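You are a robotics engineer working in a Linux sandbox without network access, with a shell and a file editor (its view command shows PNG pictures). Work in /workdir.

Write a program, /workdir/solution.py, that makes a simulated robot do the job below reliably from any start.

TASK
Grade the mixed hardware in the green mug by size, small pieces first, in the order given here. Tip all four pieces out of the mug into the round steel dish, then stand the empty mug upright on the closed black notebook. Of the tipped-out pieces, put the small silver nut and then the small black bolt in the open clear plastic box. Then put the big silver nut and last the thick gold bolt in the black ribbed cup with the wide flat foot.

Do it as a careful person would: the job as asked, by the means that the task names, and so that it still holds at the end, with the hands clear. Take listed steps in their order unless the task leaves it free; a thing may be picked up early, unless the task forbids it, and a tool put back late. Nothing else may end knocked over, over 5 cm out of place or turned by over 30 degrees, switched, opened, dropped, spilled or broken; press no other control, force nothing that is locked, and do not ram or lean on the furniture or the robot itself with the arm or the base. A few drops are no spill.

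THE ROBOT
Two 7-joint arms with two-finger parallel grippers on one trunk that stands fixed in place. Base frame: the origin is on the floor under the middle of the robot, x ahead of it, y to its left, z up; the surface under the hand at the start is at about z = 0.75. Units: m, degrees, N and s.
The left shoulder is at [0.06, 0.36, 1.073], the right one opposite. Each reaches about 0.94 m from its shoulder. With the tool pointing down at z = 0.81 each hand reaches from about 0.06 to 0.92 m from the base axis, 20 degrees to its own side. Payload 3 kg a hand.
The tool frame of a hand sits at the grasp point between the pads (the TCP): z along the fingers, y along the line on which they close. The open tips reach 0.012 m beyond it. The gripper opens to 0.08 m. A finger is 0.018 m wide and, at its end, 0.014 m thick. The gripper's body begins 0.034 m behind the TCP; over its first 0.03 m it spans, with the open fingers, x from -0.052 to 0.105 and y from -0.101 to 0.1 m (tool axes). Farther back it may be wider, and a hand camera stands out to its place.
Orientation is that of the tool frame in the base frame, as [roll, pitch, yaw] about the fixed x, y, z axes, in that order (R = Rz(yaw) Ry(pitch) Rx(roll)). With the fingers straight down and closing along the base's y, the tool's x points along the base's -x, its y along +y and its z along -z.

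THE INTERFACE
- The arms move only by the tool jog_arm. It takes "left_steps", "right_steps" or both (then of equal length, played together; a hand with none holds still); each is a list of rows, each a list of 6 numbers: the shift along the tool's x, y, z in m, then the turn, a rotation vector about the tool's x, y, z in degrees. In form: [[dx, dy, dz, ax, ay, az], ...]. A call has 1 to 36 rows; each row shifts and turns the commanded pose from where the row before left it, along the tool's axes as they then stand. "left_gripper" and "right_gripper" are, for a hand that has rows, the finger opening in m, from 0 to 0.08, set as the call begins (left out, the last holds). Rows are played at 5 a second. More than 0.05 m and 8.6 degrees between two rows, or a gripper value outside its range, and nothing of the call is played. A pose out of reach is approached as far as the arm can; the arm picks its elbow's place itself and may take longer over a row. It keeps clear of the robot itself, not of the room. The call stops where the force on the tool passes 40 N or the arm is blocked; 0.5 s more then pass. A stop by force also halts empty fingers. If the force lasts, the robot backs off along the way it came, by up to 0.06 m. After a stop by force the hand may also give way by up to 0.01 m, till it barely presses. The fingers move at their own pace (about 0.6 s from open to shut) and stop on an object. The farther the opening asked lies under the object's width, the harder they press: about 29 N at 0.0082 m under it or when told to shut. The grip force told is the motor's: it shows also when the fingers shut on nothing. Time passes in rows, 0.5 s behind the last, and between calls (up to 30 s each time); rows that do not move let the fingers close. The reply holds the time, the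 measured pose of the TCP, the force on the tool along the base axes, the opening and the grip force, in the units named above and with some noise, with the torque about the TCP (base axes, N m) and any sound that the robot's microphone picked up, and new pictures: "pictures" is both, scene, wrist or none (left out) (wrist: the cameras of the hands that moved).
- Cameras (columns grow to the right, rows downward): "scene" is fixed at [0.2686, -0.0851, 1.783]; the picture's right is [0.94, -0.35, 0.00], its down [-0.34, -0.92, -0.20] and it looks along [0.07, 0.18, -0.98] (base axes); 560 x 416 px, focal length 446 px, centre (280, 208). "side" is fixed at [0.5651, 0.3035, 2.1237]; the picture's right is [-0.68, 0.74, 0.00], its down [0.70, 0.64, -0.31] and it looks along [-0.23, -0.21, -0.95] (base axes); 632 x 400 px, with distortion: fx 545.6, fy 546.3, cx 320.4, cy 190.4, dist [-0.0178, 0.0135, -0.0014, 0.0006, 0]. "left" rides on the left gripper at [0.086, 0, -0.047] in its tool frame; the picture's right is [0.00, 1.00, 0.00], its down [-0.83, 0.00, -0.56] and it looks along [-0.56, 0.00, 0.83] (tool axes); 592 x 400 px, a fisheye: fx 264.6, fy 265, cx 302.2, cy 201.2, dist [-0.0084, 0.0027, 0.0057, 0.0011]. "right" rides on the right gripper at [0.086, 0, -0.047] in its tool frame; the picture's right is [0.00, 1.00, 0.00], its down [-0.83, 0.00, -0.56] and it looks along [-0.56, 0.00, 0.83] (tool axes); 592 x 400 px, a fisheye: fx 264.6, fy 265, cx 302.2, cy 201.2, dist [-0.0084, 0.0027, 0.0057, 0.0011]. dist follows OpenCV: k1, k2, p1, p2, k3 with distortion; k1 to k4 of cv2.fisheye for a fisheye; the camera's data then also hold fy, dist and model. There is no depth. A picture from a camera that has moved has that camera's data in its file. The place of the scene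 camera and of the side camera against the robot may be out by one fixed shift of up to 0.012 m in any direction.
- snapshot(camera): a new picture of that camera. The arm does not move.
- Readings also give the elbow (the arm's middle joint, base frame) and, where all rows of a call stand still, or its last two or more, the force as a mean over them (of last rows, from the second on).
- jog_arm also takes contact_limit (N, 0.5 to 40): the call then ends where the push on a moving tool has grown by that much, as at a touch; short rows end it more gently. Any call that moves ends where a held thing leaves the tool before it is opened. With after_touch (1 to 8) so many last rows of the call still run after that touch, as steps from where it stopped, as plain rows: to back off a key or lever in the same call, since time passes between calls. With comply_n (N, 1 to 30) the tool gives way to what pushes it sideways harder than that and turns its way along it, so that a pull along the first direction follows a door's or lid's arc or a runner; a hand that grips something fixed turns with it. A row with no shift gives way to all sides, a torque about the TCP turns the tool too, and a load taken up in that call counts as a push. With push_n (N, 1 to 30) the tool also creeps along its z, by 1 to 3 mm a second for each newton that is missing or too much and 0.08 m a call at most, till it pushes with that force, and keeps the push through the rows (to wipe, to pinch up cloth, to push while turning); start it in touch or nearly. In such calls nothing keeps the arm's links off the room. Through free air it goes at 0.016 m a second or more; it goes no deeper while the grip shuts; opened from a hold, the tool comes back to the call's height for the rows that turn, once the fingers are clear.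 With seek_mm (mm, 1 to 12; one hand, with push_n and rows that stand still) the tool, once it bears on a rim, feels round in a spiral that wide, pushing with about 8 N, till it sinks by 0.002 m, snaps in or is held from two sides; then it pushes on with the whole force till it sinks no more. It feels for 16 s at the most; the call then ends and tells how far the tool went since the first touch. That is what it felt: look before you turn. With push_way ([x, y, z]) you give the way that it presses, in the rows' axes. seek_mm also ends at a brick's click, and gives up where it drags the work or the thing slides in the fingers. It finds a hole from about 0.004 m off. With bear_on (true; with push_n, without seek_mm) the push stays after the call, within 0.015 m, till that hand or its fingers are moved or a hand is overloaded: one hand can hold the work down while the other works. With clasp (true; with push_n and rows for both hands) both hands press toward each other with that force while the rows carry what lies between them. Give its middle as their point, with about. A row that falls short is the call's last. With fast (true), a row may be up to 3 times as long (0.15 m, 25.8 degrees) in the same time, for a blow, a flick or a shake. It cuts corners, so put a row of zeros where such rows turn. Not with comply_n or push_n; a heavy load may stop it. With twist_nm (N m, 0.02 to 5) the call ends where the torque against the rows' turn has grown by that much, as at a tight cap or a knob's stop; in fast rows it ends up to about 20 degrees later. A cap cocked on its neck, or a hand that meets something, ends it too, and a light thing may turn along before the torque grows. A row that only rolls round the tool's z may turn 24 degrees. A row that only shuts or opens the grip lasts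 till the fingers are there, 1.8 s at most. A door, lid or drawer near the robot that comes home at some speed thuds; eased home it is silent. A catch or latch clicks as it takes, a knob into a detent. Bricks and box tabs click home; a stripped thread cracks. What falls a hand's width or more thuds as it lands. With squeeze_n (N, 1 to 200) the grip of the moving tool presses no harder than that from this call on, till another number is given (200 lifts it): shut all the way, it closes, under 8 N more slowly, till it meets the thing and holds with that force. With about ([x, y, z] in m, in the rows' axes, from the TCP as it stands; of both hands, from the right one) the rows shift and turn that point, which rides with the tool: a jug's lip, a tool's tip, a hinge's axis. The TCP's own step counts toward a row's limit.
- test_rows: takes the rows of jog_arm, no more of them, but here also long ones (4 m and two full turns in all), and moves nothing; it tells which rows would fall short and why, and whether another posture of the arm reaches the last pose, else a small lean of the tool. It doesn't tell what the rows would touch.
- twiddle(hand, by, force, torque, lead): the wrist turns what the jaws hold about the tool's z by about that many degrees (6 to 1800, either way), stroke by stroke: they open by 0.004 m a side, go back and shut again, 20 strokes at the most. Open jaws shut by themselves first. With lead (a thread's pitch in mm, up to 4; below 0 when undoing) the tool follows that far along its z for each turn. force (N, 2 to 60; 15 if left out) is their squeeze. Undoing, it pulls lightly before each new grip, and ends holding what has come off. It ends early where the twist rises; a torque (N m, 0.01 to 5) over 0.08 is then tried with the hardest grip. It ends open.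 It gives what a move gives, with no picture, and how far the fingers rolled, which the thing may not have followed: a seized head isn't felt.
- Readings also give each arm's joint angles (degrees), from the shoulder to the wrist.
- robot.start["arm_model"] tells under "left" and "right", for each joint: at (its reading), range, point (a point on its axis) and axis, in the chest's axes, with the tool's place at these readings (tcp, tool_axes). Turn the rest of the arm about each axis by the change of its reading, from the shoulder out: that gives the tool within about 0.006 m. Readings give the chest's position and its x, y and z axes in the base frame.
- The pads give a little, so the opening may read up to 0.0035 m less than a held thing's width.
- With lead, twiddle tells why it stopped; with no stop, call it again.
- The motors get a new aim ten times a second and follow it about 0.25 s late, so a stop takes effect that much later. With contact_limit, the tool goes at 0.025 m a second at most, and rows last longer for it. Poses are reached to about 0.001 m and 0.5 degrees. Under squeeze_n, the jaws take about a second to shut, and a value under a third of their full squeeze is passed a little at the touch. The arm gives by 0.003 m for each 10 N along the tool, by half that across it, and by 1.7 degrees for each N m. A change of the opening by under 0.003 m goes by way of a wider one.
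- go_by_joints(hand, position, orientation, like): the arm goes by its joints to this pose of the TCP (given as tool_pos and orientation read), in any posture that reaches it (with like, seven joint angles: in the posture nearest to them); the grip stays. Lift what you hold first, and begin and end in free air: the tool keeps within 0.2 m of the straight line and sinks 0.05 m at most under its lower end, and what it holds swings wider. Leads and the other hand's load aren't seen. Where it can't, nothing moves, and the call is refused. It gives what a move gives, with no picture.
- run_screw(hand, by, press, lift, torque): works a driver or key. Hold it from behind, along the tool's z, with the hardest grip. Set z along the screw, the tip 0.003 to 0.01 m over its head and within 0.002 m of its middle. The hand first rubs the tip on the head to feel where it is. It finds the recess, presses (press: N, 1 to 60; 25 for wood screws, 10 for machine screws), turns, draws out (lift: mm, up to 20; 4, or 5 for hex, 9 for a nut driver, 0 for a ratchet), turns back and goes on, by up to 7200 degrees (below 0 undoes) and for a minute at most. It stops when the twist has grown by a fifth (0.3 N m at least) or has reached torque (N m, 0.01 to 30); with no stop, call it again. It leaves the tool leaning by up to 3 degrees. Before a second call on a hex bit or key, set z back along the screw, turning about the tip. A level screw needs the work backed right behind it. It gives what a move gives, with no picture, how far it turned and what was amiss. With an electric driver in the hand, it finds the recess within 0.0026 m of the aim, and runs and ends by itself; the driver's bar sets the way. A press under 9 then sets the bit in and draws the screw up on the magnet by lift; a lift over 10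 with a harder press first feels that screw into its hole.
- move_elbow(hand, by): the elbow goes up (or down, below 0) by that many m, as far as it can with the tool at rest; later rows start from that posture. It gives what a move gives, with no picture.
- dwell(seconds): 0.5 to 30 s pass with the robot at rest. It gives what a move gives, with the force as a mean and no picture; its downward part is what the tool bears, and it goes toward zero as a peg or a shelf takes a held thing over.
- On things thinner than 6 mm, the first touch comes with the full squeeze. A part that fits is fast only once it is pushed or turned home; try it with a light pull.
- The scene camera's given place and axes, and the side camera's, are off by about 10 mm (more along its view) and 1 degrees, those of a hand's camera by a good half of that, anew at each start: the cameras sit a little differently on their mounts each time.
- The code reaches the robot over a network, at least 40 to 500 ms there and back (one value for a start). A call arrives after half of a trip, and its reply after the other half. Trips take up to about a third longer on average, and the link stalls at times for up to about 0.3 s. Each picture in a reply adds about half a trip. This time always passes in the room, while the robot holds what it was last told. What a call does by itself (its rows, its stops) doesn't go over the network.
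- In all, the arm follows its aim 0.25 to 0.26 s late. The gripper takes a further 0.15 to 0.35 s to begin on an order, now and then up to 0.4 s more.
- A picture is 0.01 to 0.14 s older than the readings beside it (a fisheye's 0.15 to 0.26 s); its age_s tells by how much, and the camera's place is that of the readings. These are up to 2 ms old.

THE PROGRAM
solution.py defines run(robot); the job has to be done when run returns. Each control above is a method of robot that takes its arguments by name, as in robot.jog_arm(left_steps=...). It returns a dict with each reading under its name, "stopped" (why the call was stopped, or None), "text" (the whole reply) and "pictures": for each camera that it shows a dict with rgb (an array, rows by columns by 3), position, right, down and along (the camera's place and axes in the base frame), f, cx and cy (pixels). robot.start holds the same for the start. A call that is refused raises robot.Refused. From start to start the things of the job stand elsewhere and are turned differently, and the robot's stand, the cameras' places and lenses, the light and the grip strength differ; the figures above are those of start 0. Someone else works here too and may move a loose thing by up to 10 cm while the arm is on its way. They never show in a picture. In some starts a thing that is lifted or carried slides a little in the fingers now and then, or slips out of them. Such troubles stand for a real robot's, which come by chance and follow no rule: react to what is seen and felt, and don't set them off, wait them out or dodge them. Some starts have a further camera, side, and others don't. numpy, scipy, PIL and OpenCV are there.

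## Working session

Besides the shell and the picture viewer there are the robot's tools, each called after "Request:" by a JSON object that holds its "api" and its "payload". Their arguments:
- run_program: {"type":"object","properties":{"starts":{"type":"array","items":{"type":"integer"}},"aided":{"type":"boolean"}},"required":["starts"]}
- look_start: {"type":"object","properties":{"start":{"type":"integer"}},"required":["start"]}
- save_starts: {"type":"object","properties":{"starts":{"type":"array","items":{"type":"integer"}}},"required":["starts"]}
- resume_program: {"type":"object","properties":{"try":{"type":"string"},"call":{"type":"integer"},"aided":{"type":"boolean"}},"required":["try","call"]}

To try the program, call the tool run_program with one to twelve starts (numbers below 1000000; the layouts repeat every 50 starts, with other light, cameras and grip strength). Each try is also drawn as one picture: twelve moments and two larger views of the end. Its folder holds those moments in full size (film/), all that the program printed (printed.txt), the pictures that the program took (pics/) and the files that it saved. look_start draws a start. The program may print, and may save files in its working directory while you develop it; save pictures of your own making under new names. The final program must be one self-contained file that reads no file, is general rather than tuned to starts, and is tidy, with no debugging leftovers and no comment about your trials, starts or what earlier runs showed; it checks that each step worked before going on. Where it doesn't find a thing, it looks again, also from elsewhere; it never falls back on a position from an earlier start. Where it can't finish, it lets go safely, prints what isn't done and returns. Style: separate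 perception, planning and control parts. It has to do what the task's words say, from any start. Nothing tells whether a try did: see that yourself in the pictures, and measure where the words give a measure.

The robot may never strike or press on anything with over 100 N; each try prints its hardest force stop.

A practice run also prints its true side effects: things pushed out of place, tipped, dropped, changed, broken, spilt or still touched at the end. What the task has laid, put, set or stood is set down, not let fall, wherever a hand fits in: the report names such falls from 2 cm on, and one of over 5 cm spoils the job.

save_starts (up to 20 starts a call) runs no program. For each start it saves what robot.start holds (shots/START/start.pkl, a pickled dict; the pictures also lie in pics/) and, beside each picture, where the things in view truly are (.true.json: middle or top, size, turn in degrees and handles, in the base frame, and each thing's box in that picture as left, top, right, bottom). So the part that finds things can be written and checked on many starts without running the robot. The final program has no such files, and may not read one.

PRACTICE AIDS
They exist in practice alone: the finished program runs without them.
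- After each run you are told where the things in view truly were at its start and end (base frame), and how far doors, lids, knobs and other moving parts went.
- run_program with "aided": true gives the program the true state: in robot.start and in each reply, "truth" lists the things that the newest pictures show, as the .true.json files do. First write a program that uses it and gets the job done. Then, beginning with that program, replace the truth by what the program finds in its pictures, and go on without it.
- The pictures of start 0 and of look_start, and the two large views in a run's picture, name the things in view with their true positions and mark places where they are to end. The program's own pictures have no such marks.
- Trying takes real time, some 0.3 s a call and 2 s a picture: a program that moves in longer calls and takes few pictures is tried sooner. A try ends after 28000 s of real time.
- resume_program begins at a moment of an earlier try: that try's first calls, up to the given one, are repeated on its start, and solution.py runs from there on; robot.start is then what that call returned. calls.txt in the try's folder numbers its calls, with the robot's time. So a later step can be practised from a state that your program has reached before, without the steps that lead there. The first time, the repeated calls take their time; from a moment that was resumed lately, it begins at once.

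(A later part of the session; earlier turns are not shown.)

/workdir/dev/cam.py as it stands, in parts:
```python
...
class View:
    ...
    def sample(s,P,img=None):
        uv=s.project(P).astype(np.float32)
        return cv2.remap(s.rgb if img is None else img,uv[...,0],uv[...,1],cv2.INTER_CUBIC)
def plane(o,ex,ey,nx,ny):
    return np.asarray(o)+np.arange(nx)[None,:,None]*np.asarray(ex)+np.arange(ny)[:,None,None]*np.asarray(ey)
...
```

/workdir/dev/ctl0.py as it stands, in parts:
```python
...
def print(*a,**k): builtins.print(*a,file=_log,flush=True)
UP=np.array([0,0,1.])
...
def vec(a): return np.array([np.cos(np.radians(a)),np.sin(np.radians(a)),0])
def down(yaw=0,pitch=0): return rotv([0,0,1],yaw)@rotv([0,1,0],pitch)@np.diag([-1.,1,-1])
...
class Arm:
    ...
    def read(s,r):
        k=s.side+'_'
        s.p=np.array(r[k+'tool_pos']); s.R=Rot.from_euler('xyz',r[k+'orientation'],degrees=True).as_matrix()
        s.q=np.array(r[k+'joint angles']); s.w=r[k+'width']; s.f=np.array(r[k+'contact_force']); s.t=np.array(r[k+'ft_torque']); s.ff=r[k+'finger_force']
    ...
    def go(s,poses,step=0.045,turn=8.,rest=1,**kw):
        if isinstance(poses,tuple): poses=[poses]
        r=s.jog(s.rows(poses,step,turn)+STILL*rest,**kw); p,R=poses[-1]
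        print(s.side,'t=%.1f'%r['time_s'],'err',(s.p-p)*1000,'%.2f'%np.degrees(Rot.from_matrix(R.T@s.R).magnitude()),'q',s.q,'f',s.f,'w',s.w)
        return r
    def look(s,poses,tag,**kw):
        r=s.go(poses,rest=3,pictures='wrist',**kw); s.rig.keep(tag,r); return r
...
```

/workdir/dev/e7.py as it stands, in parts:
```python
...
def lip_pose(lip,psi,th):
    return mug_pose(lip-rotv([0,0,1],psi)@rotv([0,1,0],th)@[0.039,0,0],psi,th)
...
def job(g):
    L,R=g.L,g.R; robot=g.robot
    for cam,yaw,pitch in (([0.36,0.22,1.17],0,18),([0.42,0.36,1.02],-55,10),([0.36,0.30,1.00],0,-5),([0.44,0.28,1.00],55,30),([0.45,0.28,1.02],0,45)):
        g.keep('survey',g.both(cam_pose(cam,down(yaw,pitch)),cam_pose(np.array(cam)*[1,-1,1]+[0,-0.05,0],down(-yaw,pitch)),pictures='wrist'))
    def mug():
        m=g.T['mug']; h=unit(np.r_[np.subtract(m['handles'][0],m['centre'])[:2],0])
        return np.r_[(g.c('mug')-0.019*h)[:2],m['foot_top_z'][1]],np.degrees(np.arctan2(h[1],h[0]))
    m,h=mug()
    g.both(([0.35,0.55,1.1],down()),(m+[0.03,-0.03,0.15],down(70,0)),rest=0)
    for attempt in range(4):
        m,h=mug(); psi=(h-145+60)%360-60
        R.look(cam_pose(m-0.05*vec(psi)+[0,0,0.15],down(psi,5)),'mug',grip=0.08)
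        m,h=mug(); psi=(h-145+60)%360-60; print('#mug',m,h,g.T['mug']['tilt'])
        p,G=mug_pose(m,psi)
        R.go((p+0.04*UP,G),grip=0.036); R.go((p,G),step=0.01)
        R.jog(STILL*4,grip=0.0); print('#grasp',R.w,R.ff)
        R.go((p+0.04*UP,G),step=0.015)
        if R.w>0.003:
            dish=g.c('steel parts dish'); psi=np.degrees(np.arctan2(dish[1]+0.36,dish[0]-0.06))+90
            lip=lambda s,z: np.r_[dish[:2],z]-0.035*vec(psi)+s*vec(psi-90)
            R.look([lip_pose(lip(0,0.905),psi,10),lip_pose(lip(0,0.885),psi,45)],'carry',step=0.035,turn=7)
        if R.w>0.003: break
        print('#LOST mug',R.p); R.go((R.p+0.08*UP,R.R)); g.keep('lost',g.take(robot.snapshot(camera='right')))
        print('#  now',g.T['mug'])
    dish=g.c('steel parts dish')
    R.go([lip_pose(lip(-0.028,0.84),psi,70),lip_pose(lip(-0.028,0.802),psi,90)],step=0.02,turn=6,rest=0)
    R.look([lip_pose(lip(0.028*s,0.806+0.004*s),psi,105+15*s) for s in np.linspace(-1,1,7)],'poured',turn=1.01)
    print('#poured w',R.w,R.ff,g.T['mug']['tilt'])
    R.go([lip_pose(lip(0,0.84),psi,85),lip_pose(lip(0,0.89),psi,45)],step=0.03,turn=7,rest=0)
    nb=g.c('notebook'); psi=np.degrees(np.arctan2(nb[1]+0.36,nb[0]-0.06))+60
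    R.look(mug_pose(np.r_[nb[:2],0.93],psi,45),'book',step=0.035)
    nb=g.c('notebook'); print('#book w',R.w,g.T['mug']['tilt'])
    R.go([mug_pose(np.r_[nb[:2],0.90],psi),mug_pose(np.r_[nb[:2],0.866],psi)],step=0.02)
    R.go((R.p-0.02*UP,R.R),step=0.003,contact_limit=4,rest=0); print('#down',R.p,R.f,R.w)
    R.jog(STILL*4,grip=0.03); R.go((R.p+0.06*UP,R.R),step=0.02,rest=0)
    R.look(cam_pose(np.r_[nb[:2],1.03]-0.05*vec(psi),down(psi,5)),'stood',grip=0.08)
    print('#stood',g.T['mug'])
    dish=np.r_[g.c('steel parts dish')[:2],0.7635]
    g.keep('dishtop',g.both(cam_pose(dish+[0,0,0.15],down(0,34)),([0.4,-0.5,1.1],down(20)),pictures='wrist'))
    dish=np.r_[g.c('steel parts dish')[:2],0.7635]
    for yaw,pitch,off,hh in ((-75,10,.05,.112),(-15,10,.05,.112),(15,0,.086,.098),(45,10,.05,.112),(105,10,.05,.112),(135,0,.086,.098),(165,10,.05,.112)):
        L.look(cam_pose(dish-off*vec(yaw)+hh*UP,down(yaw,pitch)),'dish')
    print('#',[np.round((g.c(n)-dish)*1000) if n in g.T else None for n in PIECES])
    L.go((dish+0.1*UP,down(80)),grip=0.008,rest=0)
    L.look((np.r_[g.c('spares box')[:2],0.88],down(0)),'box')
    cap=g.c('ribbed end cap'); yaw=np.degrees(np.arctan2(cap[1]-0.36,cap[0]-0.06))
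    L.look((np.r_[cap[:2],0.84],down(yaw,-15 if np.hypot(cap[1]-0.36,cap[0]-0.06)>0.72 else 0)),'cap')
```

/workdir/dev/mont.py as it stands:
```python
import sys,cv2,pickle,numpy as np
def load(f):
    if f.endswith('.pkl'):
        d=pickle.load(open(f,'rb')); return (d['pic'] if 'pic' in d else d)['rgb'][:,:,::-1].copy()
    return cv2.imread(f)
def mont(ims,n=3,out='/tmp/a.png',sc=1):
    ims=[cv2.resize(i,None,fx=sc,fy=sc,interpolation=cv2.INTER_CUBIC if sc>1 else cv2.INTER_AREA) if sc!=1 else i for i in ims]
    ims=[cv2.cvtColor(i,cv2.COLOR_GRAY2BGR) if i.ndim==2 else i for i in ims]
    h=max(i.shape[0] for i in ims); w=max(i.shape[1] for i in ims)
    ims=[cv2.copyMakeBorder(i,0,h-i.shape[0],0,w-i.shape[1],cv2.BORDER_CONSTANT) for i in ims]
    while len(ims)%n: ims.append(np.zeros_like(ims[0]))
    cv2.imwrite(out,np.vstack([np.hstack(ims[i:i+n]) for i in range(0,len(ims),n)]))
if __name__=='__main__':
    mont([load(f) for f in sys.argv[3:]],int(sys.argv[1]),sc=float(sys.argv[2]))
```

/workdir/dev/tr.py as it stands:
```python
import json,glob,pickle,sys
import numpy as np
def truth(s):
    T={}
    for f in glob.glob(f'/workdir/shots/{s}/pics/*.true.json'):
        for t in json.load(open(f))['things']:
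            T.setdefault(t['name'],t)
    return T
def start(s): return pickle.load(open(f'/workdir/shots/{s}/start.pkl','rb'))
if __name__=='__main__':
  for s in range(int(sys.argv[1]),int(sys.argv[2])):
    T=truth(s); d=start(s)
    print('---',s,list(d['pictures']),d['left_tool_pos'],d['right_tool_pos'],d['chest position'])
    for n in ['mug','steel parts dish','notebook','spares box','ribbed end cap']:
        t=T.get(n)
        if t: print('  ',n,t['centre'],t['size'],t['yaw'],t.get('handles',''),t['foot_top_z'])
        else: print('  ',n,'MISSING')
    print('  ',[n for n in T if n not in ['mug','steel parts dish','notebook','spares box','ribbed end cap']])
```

Request:
{"api": "run_program", "payload": {"starts": [37,2], "aided": true}}

```text
start 37: the program ran to its end; ended at 88 s after 32 calls; force stops 0; side effects: none; picture: runs/009_start37/film.png
truly, at the start (base frame, m): mug middle [0.5, -0.198, 0.797], turned -90.0 degrees; steel parts dish middle [0.578, 0.073, 0.771], turned 8.0 degrees; notebook middle [0.709, -0.127, 0.756], turned 90.0 degrees; spares box middle [0.502, 0.241, 0.78], turned 5.0 degrees; short five-millimetre bolt middle [0.481, -0.189, 0.76], turned -85.0 degrees; ten-millimetre nut middle [0.496, -0.162, 0.761], turned -90.0 degrees; ribbed end cap middle [0.83, 0.111, 0.762], turned 35.0 degrees; short eight-millimetre bolt middle [0.521, -0.184, 0.762], turned -90.0 degrees; yellow bolt middle [0.665, -0.24, 0.768], turned -78.0 degrees; yellow nut middle [0.665, -0.24, 0.764], turned -78.0 degrees; big silver bolt middle [0.7, -0.3, 0.771], turned -78.0 degrees; big silver nut middle [0.7, -0.3, 0.765], turned -78.0 degrees; green circuit board middle [0.78, -0.4, 0.76], turned -82.0 degrees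; vented controller lid middle [0.709, 0.328, 0.784], turned -61.0 degrees; soldering iron middle [0.794, -0.515, 0.793], turned -90.0 degrees; black controller box middle [0.716, 0.331, 0.766], turned -69.0 degrees
truly, at the end (base frame, m): mug middle [0.699, -0.136, 0.81], turned -140.0 degrees; steel parts dish middle [0.578, 0.073, 0.771], turned 8.0 degrees; notebook middle [0.709, -0.127, 0.756], turned 90.0 degrees; spares box middle [0.502, 0.241, 0.78], turned 5.0 degrees; ten-millimetre nut middle [0.585, 0.081, 0.772], turned -56.0 degrees; ribbed end cap middle [0.83, 0.111, 0.762], turned 35.0 degrees; short eight-millimetre bolt middle [0.561, 0.09, 0.769], turned 114.0 degrees; small black pot middle [0.99, 0.123, 0.767], turned -90.0 degrees; six-millimetre washer middle [1.027, 0.172, 0.751], turned -65.0 degrees; six-millimetre washer middle [1.039, 0.192, 0.751], turned -90.0 degrees; long six-millimetre bolt middle [1.018, 0.24, 0.754], turned 143.0 degrees; vented controller lid middle [0.709, 0.328, 0.784], turned -61.0 degrees; black controller box middle [0.716, 0.331, 0.766], turned -69.0 degrees; medium spanner middle [0.9, -0.13, 0.754], turned -90.0 degrees; short six-millimetre bolt middle [1.051, 0.276, 0.754], turned 157.0 degrees; cross screwdriver middle [0.98, -0.15, 0.765], turned -90.0 degrees
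truly, parts that move: controller power button slides from 0 (shut) to 2 (open) mm: -0 at the start, -0 to -0 on the way, -0 at the end

start 2: the program ran to its end; ended at 89 s after 32 calls; force stops 0; side effects: none; picture: runs/009_start2/film.png
truly, at the start (base frame, m): mug middle [0.35, -0.198, 0.797], turned -90.0 degrees; steel parts dish middle [0.294, 0.067, 0.771], turned -150.0 degrees; notebook middle [0.589, -0.098, 0.756], turned 96.0 degrees; six-millimetre nut middle [0.348, -0.198, 0.759], turned -90.0 degrees; spares box middle [0.305, 0.292, 0.78], turned 23.0 degrees; short five-millimetre bolt middle [0.331, -0.189, 0.76], turned -85.0 degrees; ten-millimetre nut middle [0.346, -0.162, 0.761], turned -90.0 degrees; ribbed end cap middle [0.551, 0.195, 0.762], turned 150.0 degrees; short eight-millimetre bolt middle [0.371, -0.184, 0.762], turned -90.0 degrees; vented controller lid middle [0.559, 0.328, 0.784], turned -61.0 degrees; yellow bolt middle [0.515, -0.24, 0.768], turned -78.0 degrees; yellow nut middle [0.515, -0.24, 0.764], turned -78.0 degrees; big silver bolt middle [0.55, -0.3, 0.771], turned -78.0 degrees; big silver nut middle [0.55, -0.3, 0.765], turned -78.0 degrees; black controller box middle [0.566, 0.331, 0.766], turned -69.0 degrees
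truly, at the end (base frame, m): mug middle [0.582, -0.095, 0.81], turned -132.0 degrees; steel parts dish middle [0.294, 0.067, 0.771], turned -149.0 degrees; notebook middle [0.589, -0.098, 0.756], turned 96.0 degrees; spares box middle [0.305, 0.292, 0.78], turned 23.0 degrees; short five-millimetre bolt middle [0.305, 0.066, 0.772], turned -66.0 degrees; ten-millimetre nut middle [0.297, 0.08, 0.771], turned 4.0 degrees; ribbed end cap middle [0.551, 0.195, 0.762], turned 150.0 degrees; short eight-millimetre bolt middle [0.275, 0.102, 0.769], turned 149.0 degrees; vented controller lid middle [0.559, 0.328, 0.784], turned -61.0 degrees; black controller box middle [0.566, 0.331, 0.766], turned -69.0 degrees; small black pot middle [0.839, 0.123, 0.767], turned -90.0 degrees; long six-millimetre bolt middle [0.868, 0.241, 0.754], turned 143.0 degrees; six-millimetre washer middle [0.877, 0.172, 0.751], turned -65.0 degrees; long six-millimetre bolt middle [0.645, 0.513, 0.754], turned 110.0 degrees; short six-millimetre bolt middle [0.689, 0.502, 0.754], turned 60.0 degrees; six-millimetre washer middle [0.889, 0.192, 0.751], turned -90.0 degrees
```

```bash
cd /workdir; for s in 37 2; do echo == $s; grep -E '#|STOP' runs/009_start$s/log.txt | cut -c1-200; done; cut -c1-150 runs/009_start37/log.txt | grep -v '#' | head -40; cat > dev/ds.py <<'E'
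import pickle,glob,sys,numpy as np,cv2
sys.path.insert(0,'/workdir/dev')
from mont import mont
def views(run): return pickle.load(open(f'/workdir/runs/{run}/views.pkl','rb'))
def pics(V,tags,side=None): return [p for t,r in V if t in tags for k,p in r['pictures'].items() if k in((side,) if side else('left','right'))]
def bgr(p): return p['rgb'][:,:,::-1].copy()
E
python3 - <<'E'
import sys; sys.path.insert(0,'/workdir/dev')
from ds import *
V=views('009_start37')
mont([bgr(p) for p in pics(V,['mug','carry','poured','book','stood','box','cap'])]+[bgr(p) for p in pics(V,['dishtop'],'left')]+[bgr(pics(V,['dish'])[2])],3)
E
```

```text
== 37
#mug [ 0.5   -0.179  0.845] -90.0 0
#grasp 0.0064 22.6
#poured w 0.0064 23.5 120
#book w 0.0064 45
STOP stopped in row 5 (right hand): the force on the tool changed by as much as was asked; the commanded pose now lies on the row's line, as far along as the tool got
#down [ 0.746  -0.1335  0.8482] [-0.5  0.  -2.2] 0.0064
#stood {'name': 'mug', 'centre': [0.699, -0.136, 0.81], 'size': [0.116, 0.078, 0.095], 'yaw': -140.0, 'tilt': 0, 'foot_top_z': [0.763, 0.858], 'handles': [[0.658, -0.17, 0.818]]}
# [array([-7., 21.,  6.]), array([-12.,  37.,   4.]), array([7., 8., 9.]), array([-17.,  17.,   6.])]
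== 2
#mug [ 0.35  -0.179  0.845] -90.0 0
#grasp 0.0066 32.9
#poured w 0.0065 33.2 117
#book w 0.0065 38
STOP stopped in row 3 (right hand): the force on the tool changed by as much as was asked; the commanded pose now lies on the row's line, as far along as the tool got
#down [ 0.6267 -0.0991  0.8541] [-1.   0.  -3.2] 0.0061
#stood {'name': 'mug', 'centre': [0.582, -0.095, 0.81], 'size': [0.116, 0.078, 0.095], 'yaw': -132.0, 'tilt': 0, 'foot_top_z': [0.763, 0.858], 'handles': [[0.546, -0.134, 0.818]]}
# [array([-2., 17.,  3.]), array([11., -1.,  9.]), array([ 3., 13.,  8.]), array([-19.,  35.,   6.])]
right t=21.0 err [ 1.1115  0.9341 -0.2835] 0.22 q [ 10.6  -1.6  16.6 142.3  -6.9  38.7 -92.4] f [0.3 0.6 0.1] w 0.0802
right t=23.2 err [ 0.2552 -0.5076 -0.2   ] 0.26 q [  -2.    21.4   15.2  123.6   37.1   58.5 -138.4] f [ 0.2 -0.4  0.2] w 0.0359
right t=24.9 err [ 0.3552  0.9924 -1.2   ] 0.26 q [  -1.7   26.7   15.3  122.8   37.4   54.3 -140.6] f [ 0.  -0.5  0.8] w 0.0359
right t=28.5 err [-0.4448 -0.8076 -0.9   ] 0.37 q [  -2.7   21.5   15.7  123.7   37.3   58.5 -138.8] f [ 0.7  0.2 -3.2] w 0.0064
right t=32.2 err [2.6964 1.0359 0.2939] 0.24 q [ 34.5  39.9   1.1  84.8  -7.1  55.  -90.4] f [ 0.   0.1 -3.3] w 0.0064
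right t=34.8 err [-0.5125 -1.4177  0.7   ] 0.47 q [ 62.3  48.9 -19.9  88.5 -40.4  60.1 -56. ] f [ 1.8 -0.1 -3.3] w 0.0064
right t=42.2 err [-0.2129  0.9775  0.125 ] 0.51 q [ 67.6  76.2 -27.7  52.4 -48.6  86.1 -58. ] f [ 0.6  0.2 -3. ] w 0.0064
right t=45.5 err [-0.6036  1.9359 -0.1061] 0.10 q [ 34.5  39.1   1.2  85.4  -6.9  55.3 -90.5] f [ 0.2  0.4 -3. ] w 0.0064
right t=48.2 err [-0.4542  0.0072  0.2711] 0.15 q [ 27.   40.8 -10.9  80.6   3.1  61.6 -62.9] f [-0.4 -0.1 -2.9] w 0.0064
right t=50.7 err [-0.2126 -0.5509 -0.6   ] 0.23 q [   0.6   42.9   15.1   95.    47.6   37.4 -106.6] f [ 0.8 -0.4 -2.9] w 0.0064
STOP stopped in row 5 (right hand): the force on the tool changed by as much as was asked; the commanded pose now lies on the row's line, as far along
right t=52.4 err [ 1.   0.6 12.8] 0.33 q [   0.6   43.9   15.2   94.3   47.3   37.3 -106.6] f [-0.5  0.  -2.2] w 0.0064
right t=55.5 err [-1.8 -1.1 -1.8] 0.10 q [   0.3   37.4   14.9   96.5   45.7   40.6 -102.5] f [-0.3 -0.6  0.3] w 0.0305
right t=58.0 err [ 1.8806 -0.4724  1.7165] 0.38 q [ 28.   34.9  -6.7  81.8  -0.4  65.8 -57. ] f [-1.1  0.   0.3] w 0.0801
left t=66.3 err [-0.567  -1.4721  0.1197] 0.22 q [ 18.2  36.6  15.1 106.1 -21.8  47.8 -28.1] f [0.8 1.2 0.9] w 0.0797
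left t=69.3 err [ 0.2721  1.267  -0.8803] 0.10 q [ 20.   37.6   8.5 102.9  -4.1  49.7  15.1] f [-0.1 -0.5  0.1] w 0.0797
left t=71.4 err [0.6 0.4 0. ] 0.37 q [ 27.   30.4   1.9 117.7  -1.2  31.9  44.6] f [-0.6  0.1  0. ] w 0.0797
left t=73.5 err [-0.461  -0.261   0.6197] 0.22 q [ 23.1  32.5   2.  112.8  13.   39.   59.4] f [-0.1  0.4 -0.1] w 0.0797
left t=76.5 err [ 0.267  -0.1279 -1.4803] 0.28 q [ 34.2  27.8  -6.4 125.   27.9  22.6 108.4] f [-0.6  0.3  0.5] w 0.0797
left t=78.7 err [-0.5  1.4  0.4] 2.12 q [ 94.7  75.5 -75.5 112.   81.7  71.2 118.7] f [ 0.5  0.7 -0.2] w 0.0797
left t=79.7 err [24.0279 -5.467   0.5197] 32.45 q [ 96.9  85.4 -81.2 112.2  89.8  80.  118.9] f [-0.5 -0.3  0.1] w 0.0797
left t=81.8 err [-0.5  0.1  1.6] 0.64 q [ 97.2  77.8 -83.3 112.4  81.   78.8  66. ] f [-0.9  1.1 -0.7] w 0.0073
left t=85.1 err [-0.9 -1.2 -1.1] 0.36 q [103.   69.9 -87.8 138.9  78.2  73.7 -33.5] f [-0.1  0.5  0.6] w 0.0073
left t=88.0 err [ 3.6  0.6 -0.7] 0.36 q [ 53.7  85.9 -75.6  61.6  85.8  66.  -26.3] f [-0.7  0.8 -0.3] w 0.0073
```

View /tmp/a.png

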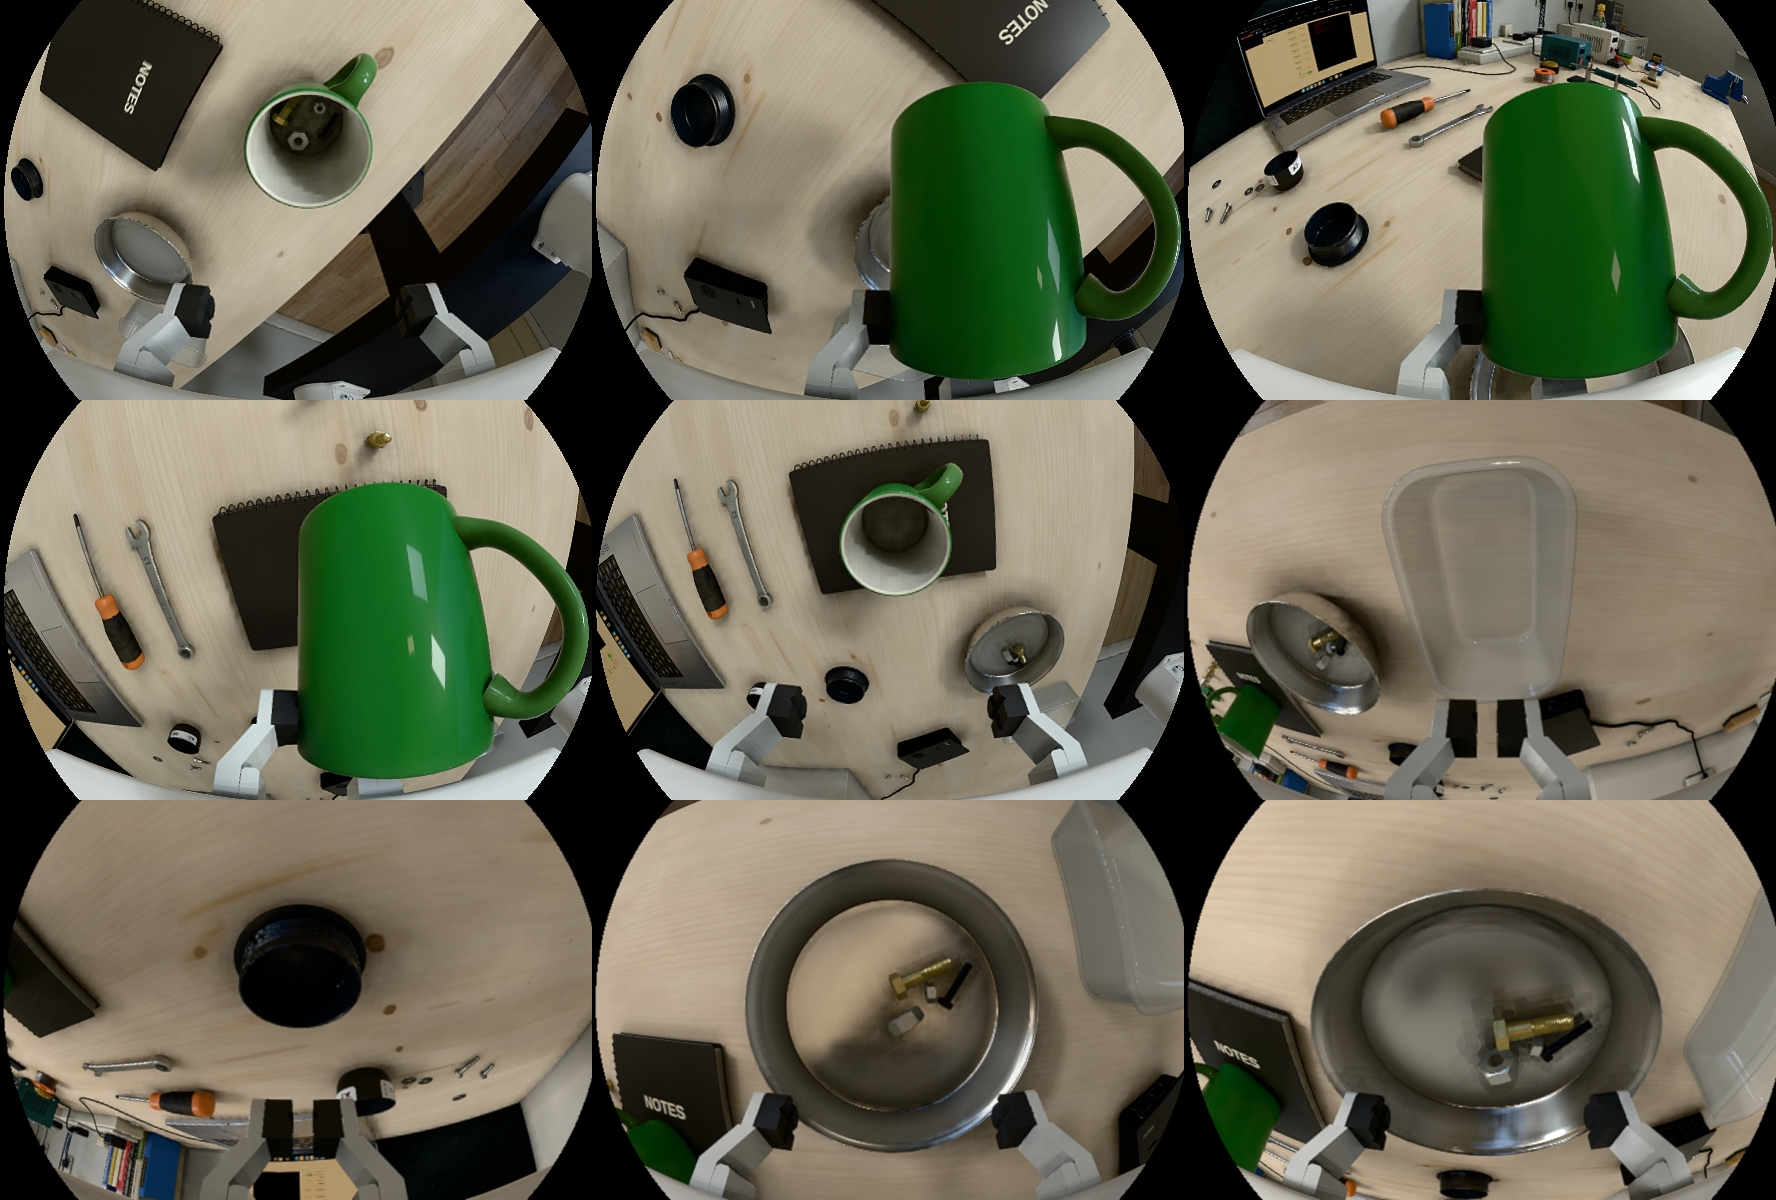

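```bash
cd /workdir
cat >> dev/ds.py <<'E'
from cam import View,plane
def tru(V,upto=None):
    T={}
    for t,r in V:
        for x in r.get('truth') or []: T[x['name']]=x
        if t==upto: break
    return T
def crop(v,P,half=0.045,n=300):
    d=np.asarray(P)-v.p; L=np.linalg.norm(d); d/=L
    ex=np.cross(d,v.A[:,1]); ex=-ex/np.linalg.norm(ex); ey=np.cross(d,ex); r=2*half/n
    return v.sample(plane(P-half*ex-half*ey,ex*r,ey*r,n,n))[:,:,::-1].copy()
PIECES=['six-millimetre nut','short five-millimetre bolt','ten-millimetre nut','short eight-millimetre bolt']
E
python3 - <<'E'
import sys; sys.path.insert(0,'/workdir/dev')
from ds import *
ims=[]
for run in ('009_start37','009_start2'):
    V=views(run); T=tru(V); P=np.mean([T[n]['centre'] for n in PIECES],0)
    ims+=[crop(View(p),P,0.04,420) for p in pics(V,['dishtop','dish'],'left')]
mont(ims,4)
E
```

```text
(no output)
```

View /tmp/a.png

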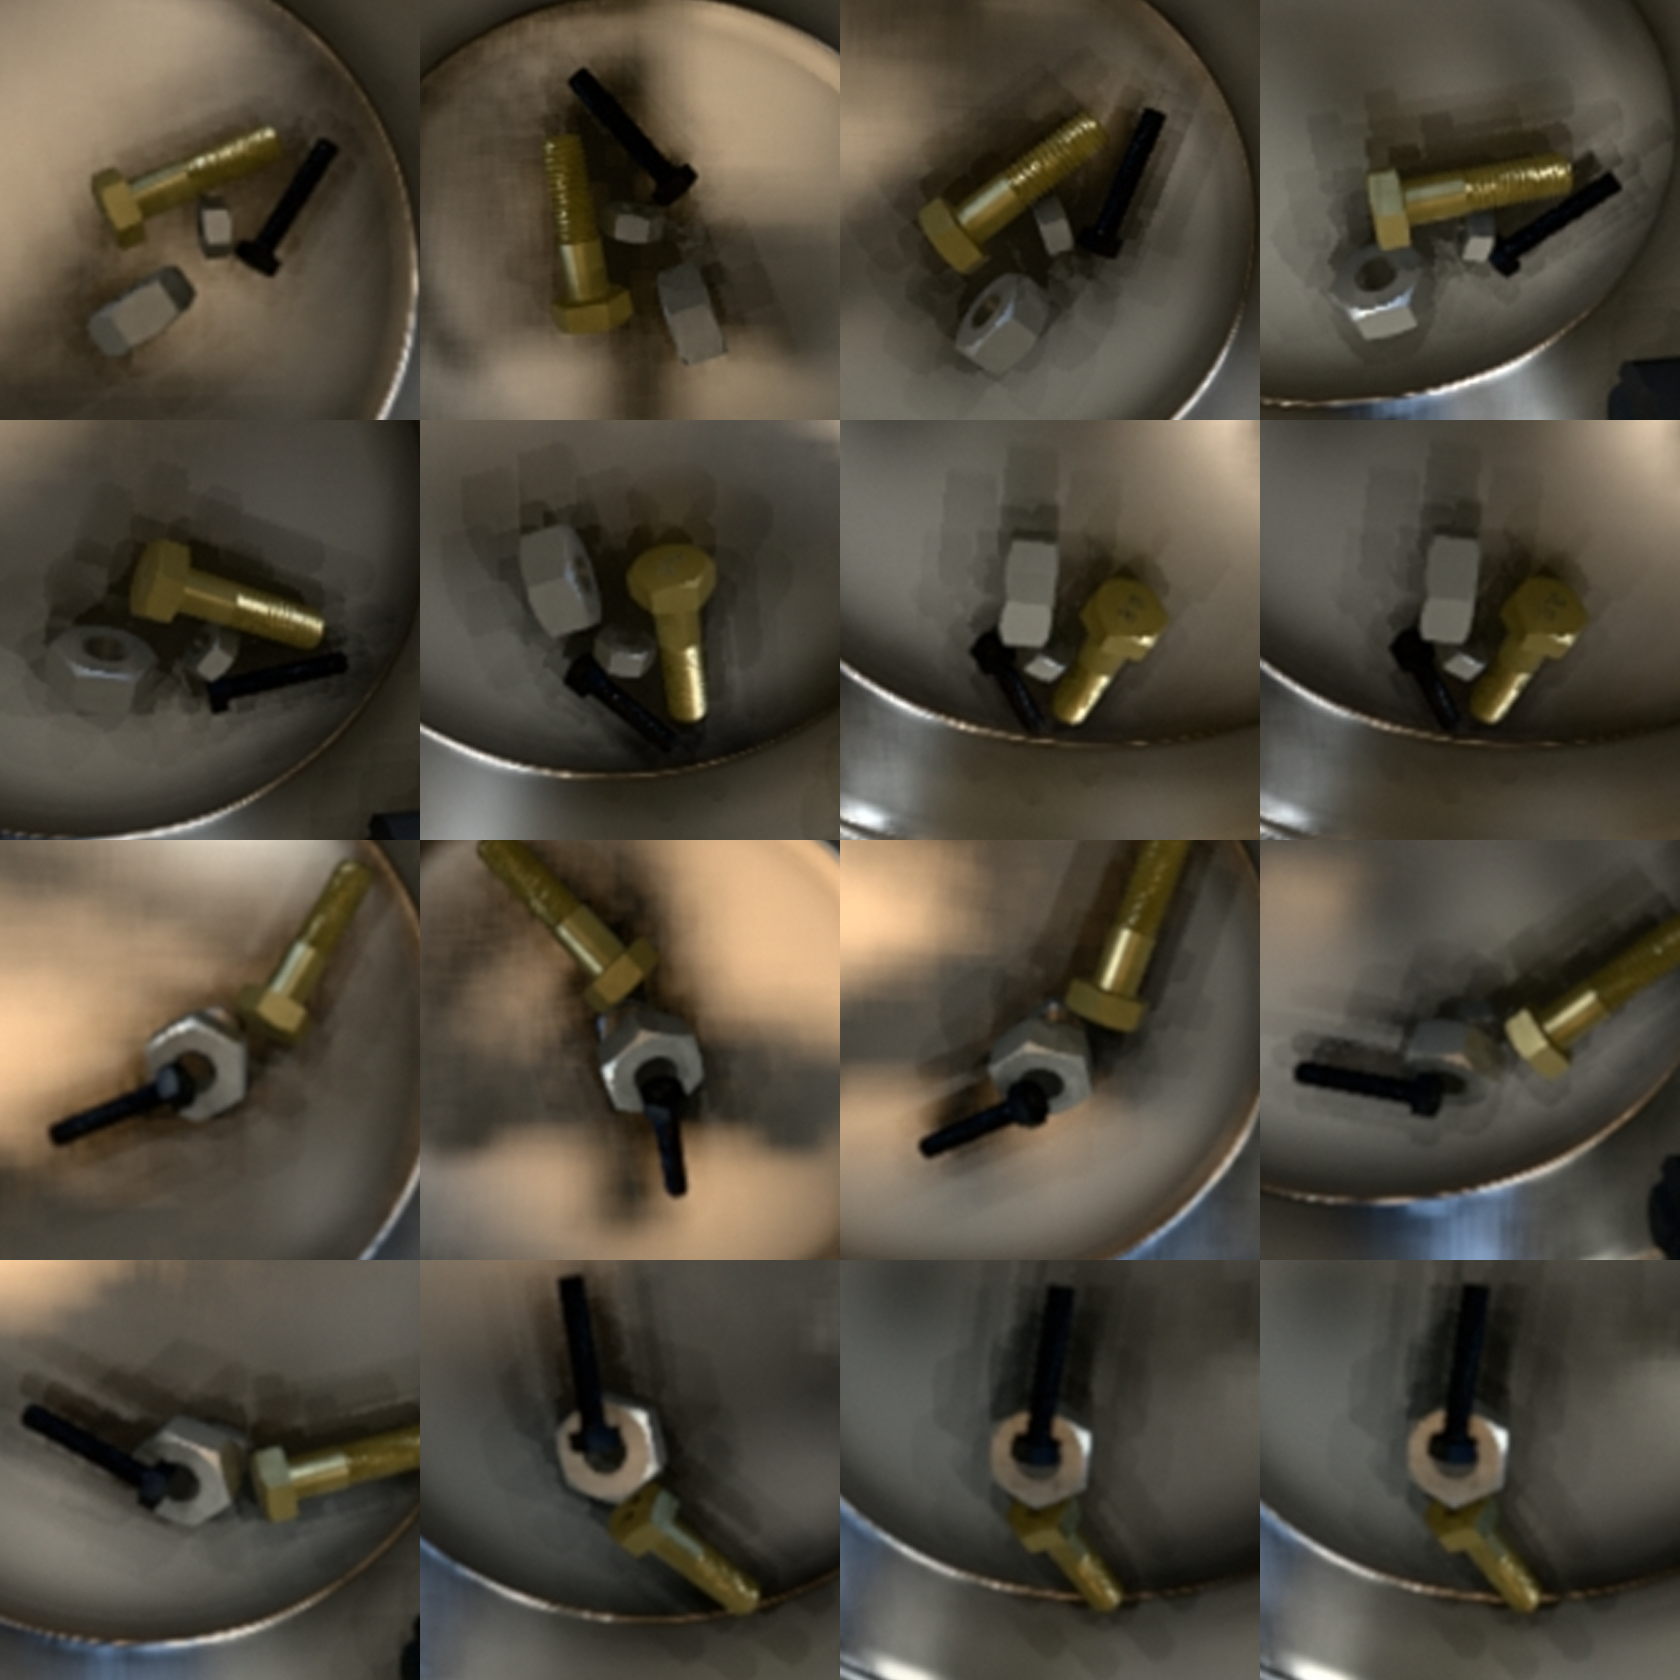

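```bash
cd /workdir && python3 - <<'E'
s=open('dev/e7.py').read()
s=s.replace("R.look([lip_pose(lip(0,0.905),psi,10),lip_pose(lip(0,0.885),psi,45)],'carry',step=0.035,turn=7)",
"R.look([lip_pose(lip(-0.09,0.905),psi,10),lip_pose(lip(-0.09,0.90),psi,45)],'carry',step=0.035,turn=7)")
a=s.index("    R.go([lip_pose(lip(-0.028,0.84)"); b=s.index("    print('#poured w'")
s=s[:a]+'''    var=VARIANT; print('#variant',var)
    def sprinkle(i):
        ph=2*np.pi*i/(12,6,12)[var]
        P=np.r_[dish[:2],0.802+0.004*i/72]+(-0.015-0.026*np.cos(ph))*vec(psi)+0.026*np.sin(ph)*vec(psi-90); th=92+0.27*i
        if var==0: P=P+0.006*(-1)**i*vec(psi)
        if var==2: th+=(0,4,0,-4)[i%4]
        return lip_pose(P,psi,th)
    R.go([lip_pose(lip(0,0.84),psi,70),sprinkle(0)],step=0.02,turn=6,rest=0)
    R.go([sprinkle(i) for i in range(1,73)],step=0.049,rest=0)
    R.look(lip_pose(lip(0,0.81),psi,122),'poured',turn=3)
'''+s[b:]
s=s.replace("((-75,10,.05,.112),(-15,10,.05,.112),(15,0,.086,.098),(45,10,.05,.112),(105,10,.05,.112),(135,0,.086,.098),(165,10,.05,.112))","((60,10,.05,.112),(0,10,.05,.112),(-30,20,.02,.122),(-60,10,.05,.112),(-120,10,.05,.112),(-150,20,.02,.122),(-180,10,.05,.112))")
s=s.replace("L.go((dish+0.1*UP,down(80))","L.go((dish+0.1*UP,down(-90))")
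s=s.replace("    L,R=g.L,g.R; robot=g.robot\n","    L,R=g.L,g.R; robot=g.robot\n    key=np.round(L.p[0],4); VARIANT=KEYS.get(key,0)\n")
import sys; sys.path.insert(0,'dev')
from tr import *
s="KEYS="+repr({round(start(i)['left_tool_pos'][0],4):i%3 for i in range(40)})+"\n"+s
open('dev/e8.py','w').write(s)
E
cat dev/ctl0.py dev/e8.py > solution.py
```

```text
(no output)
```

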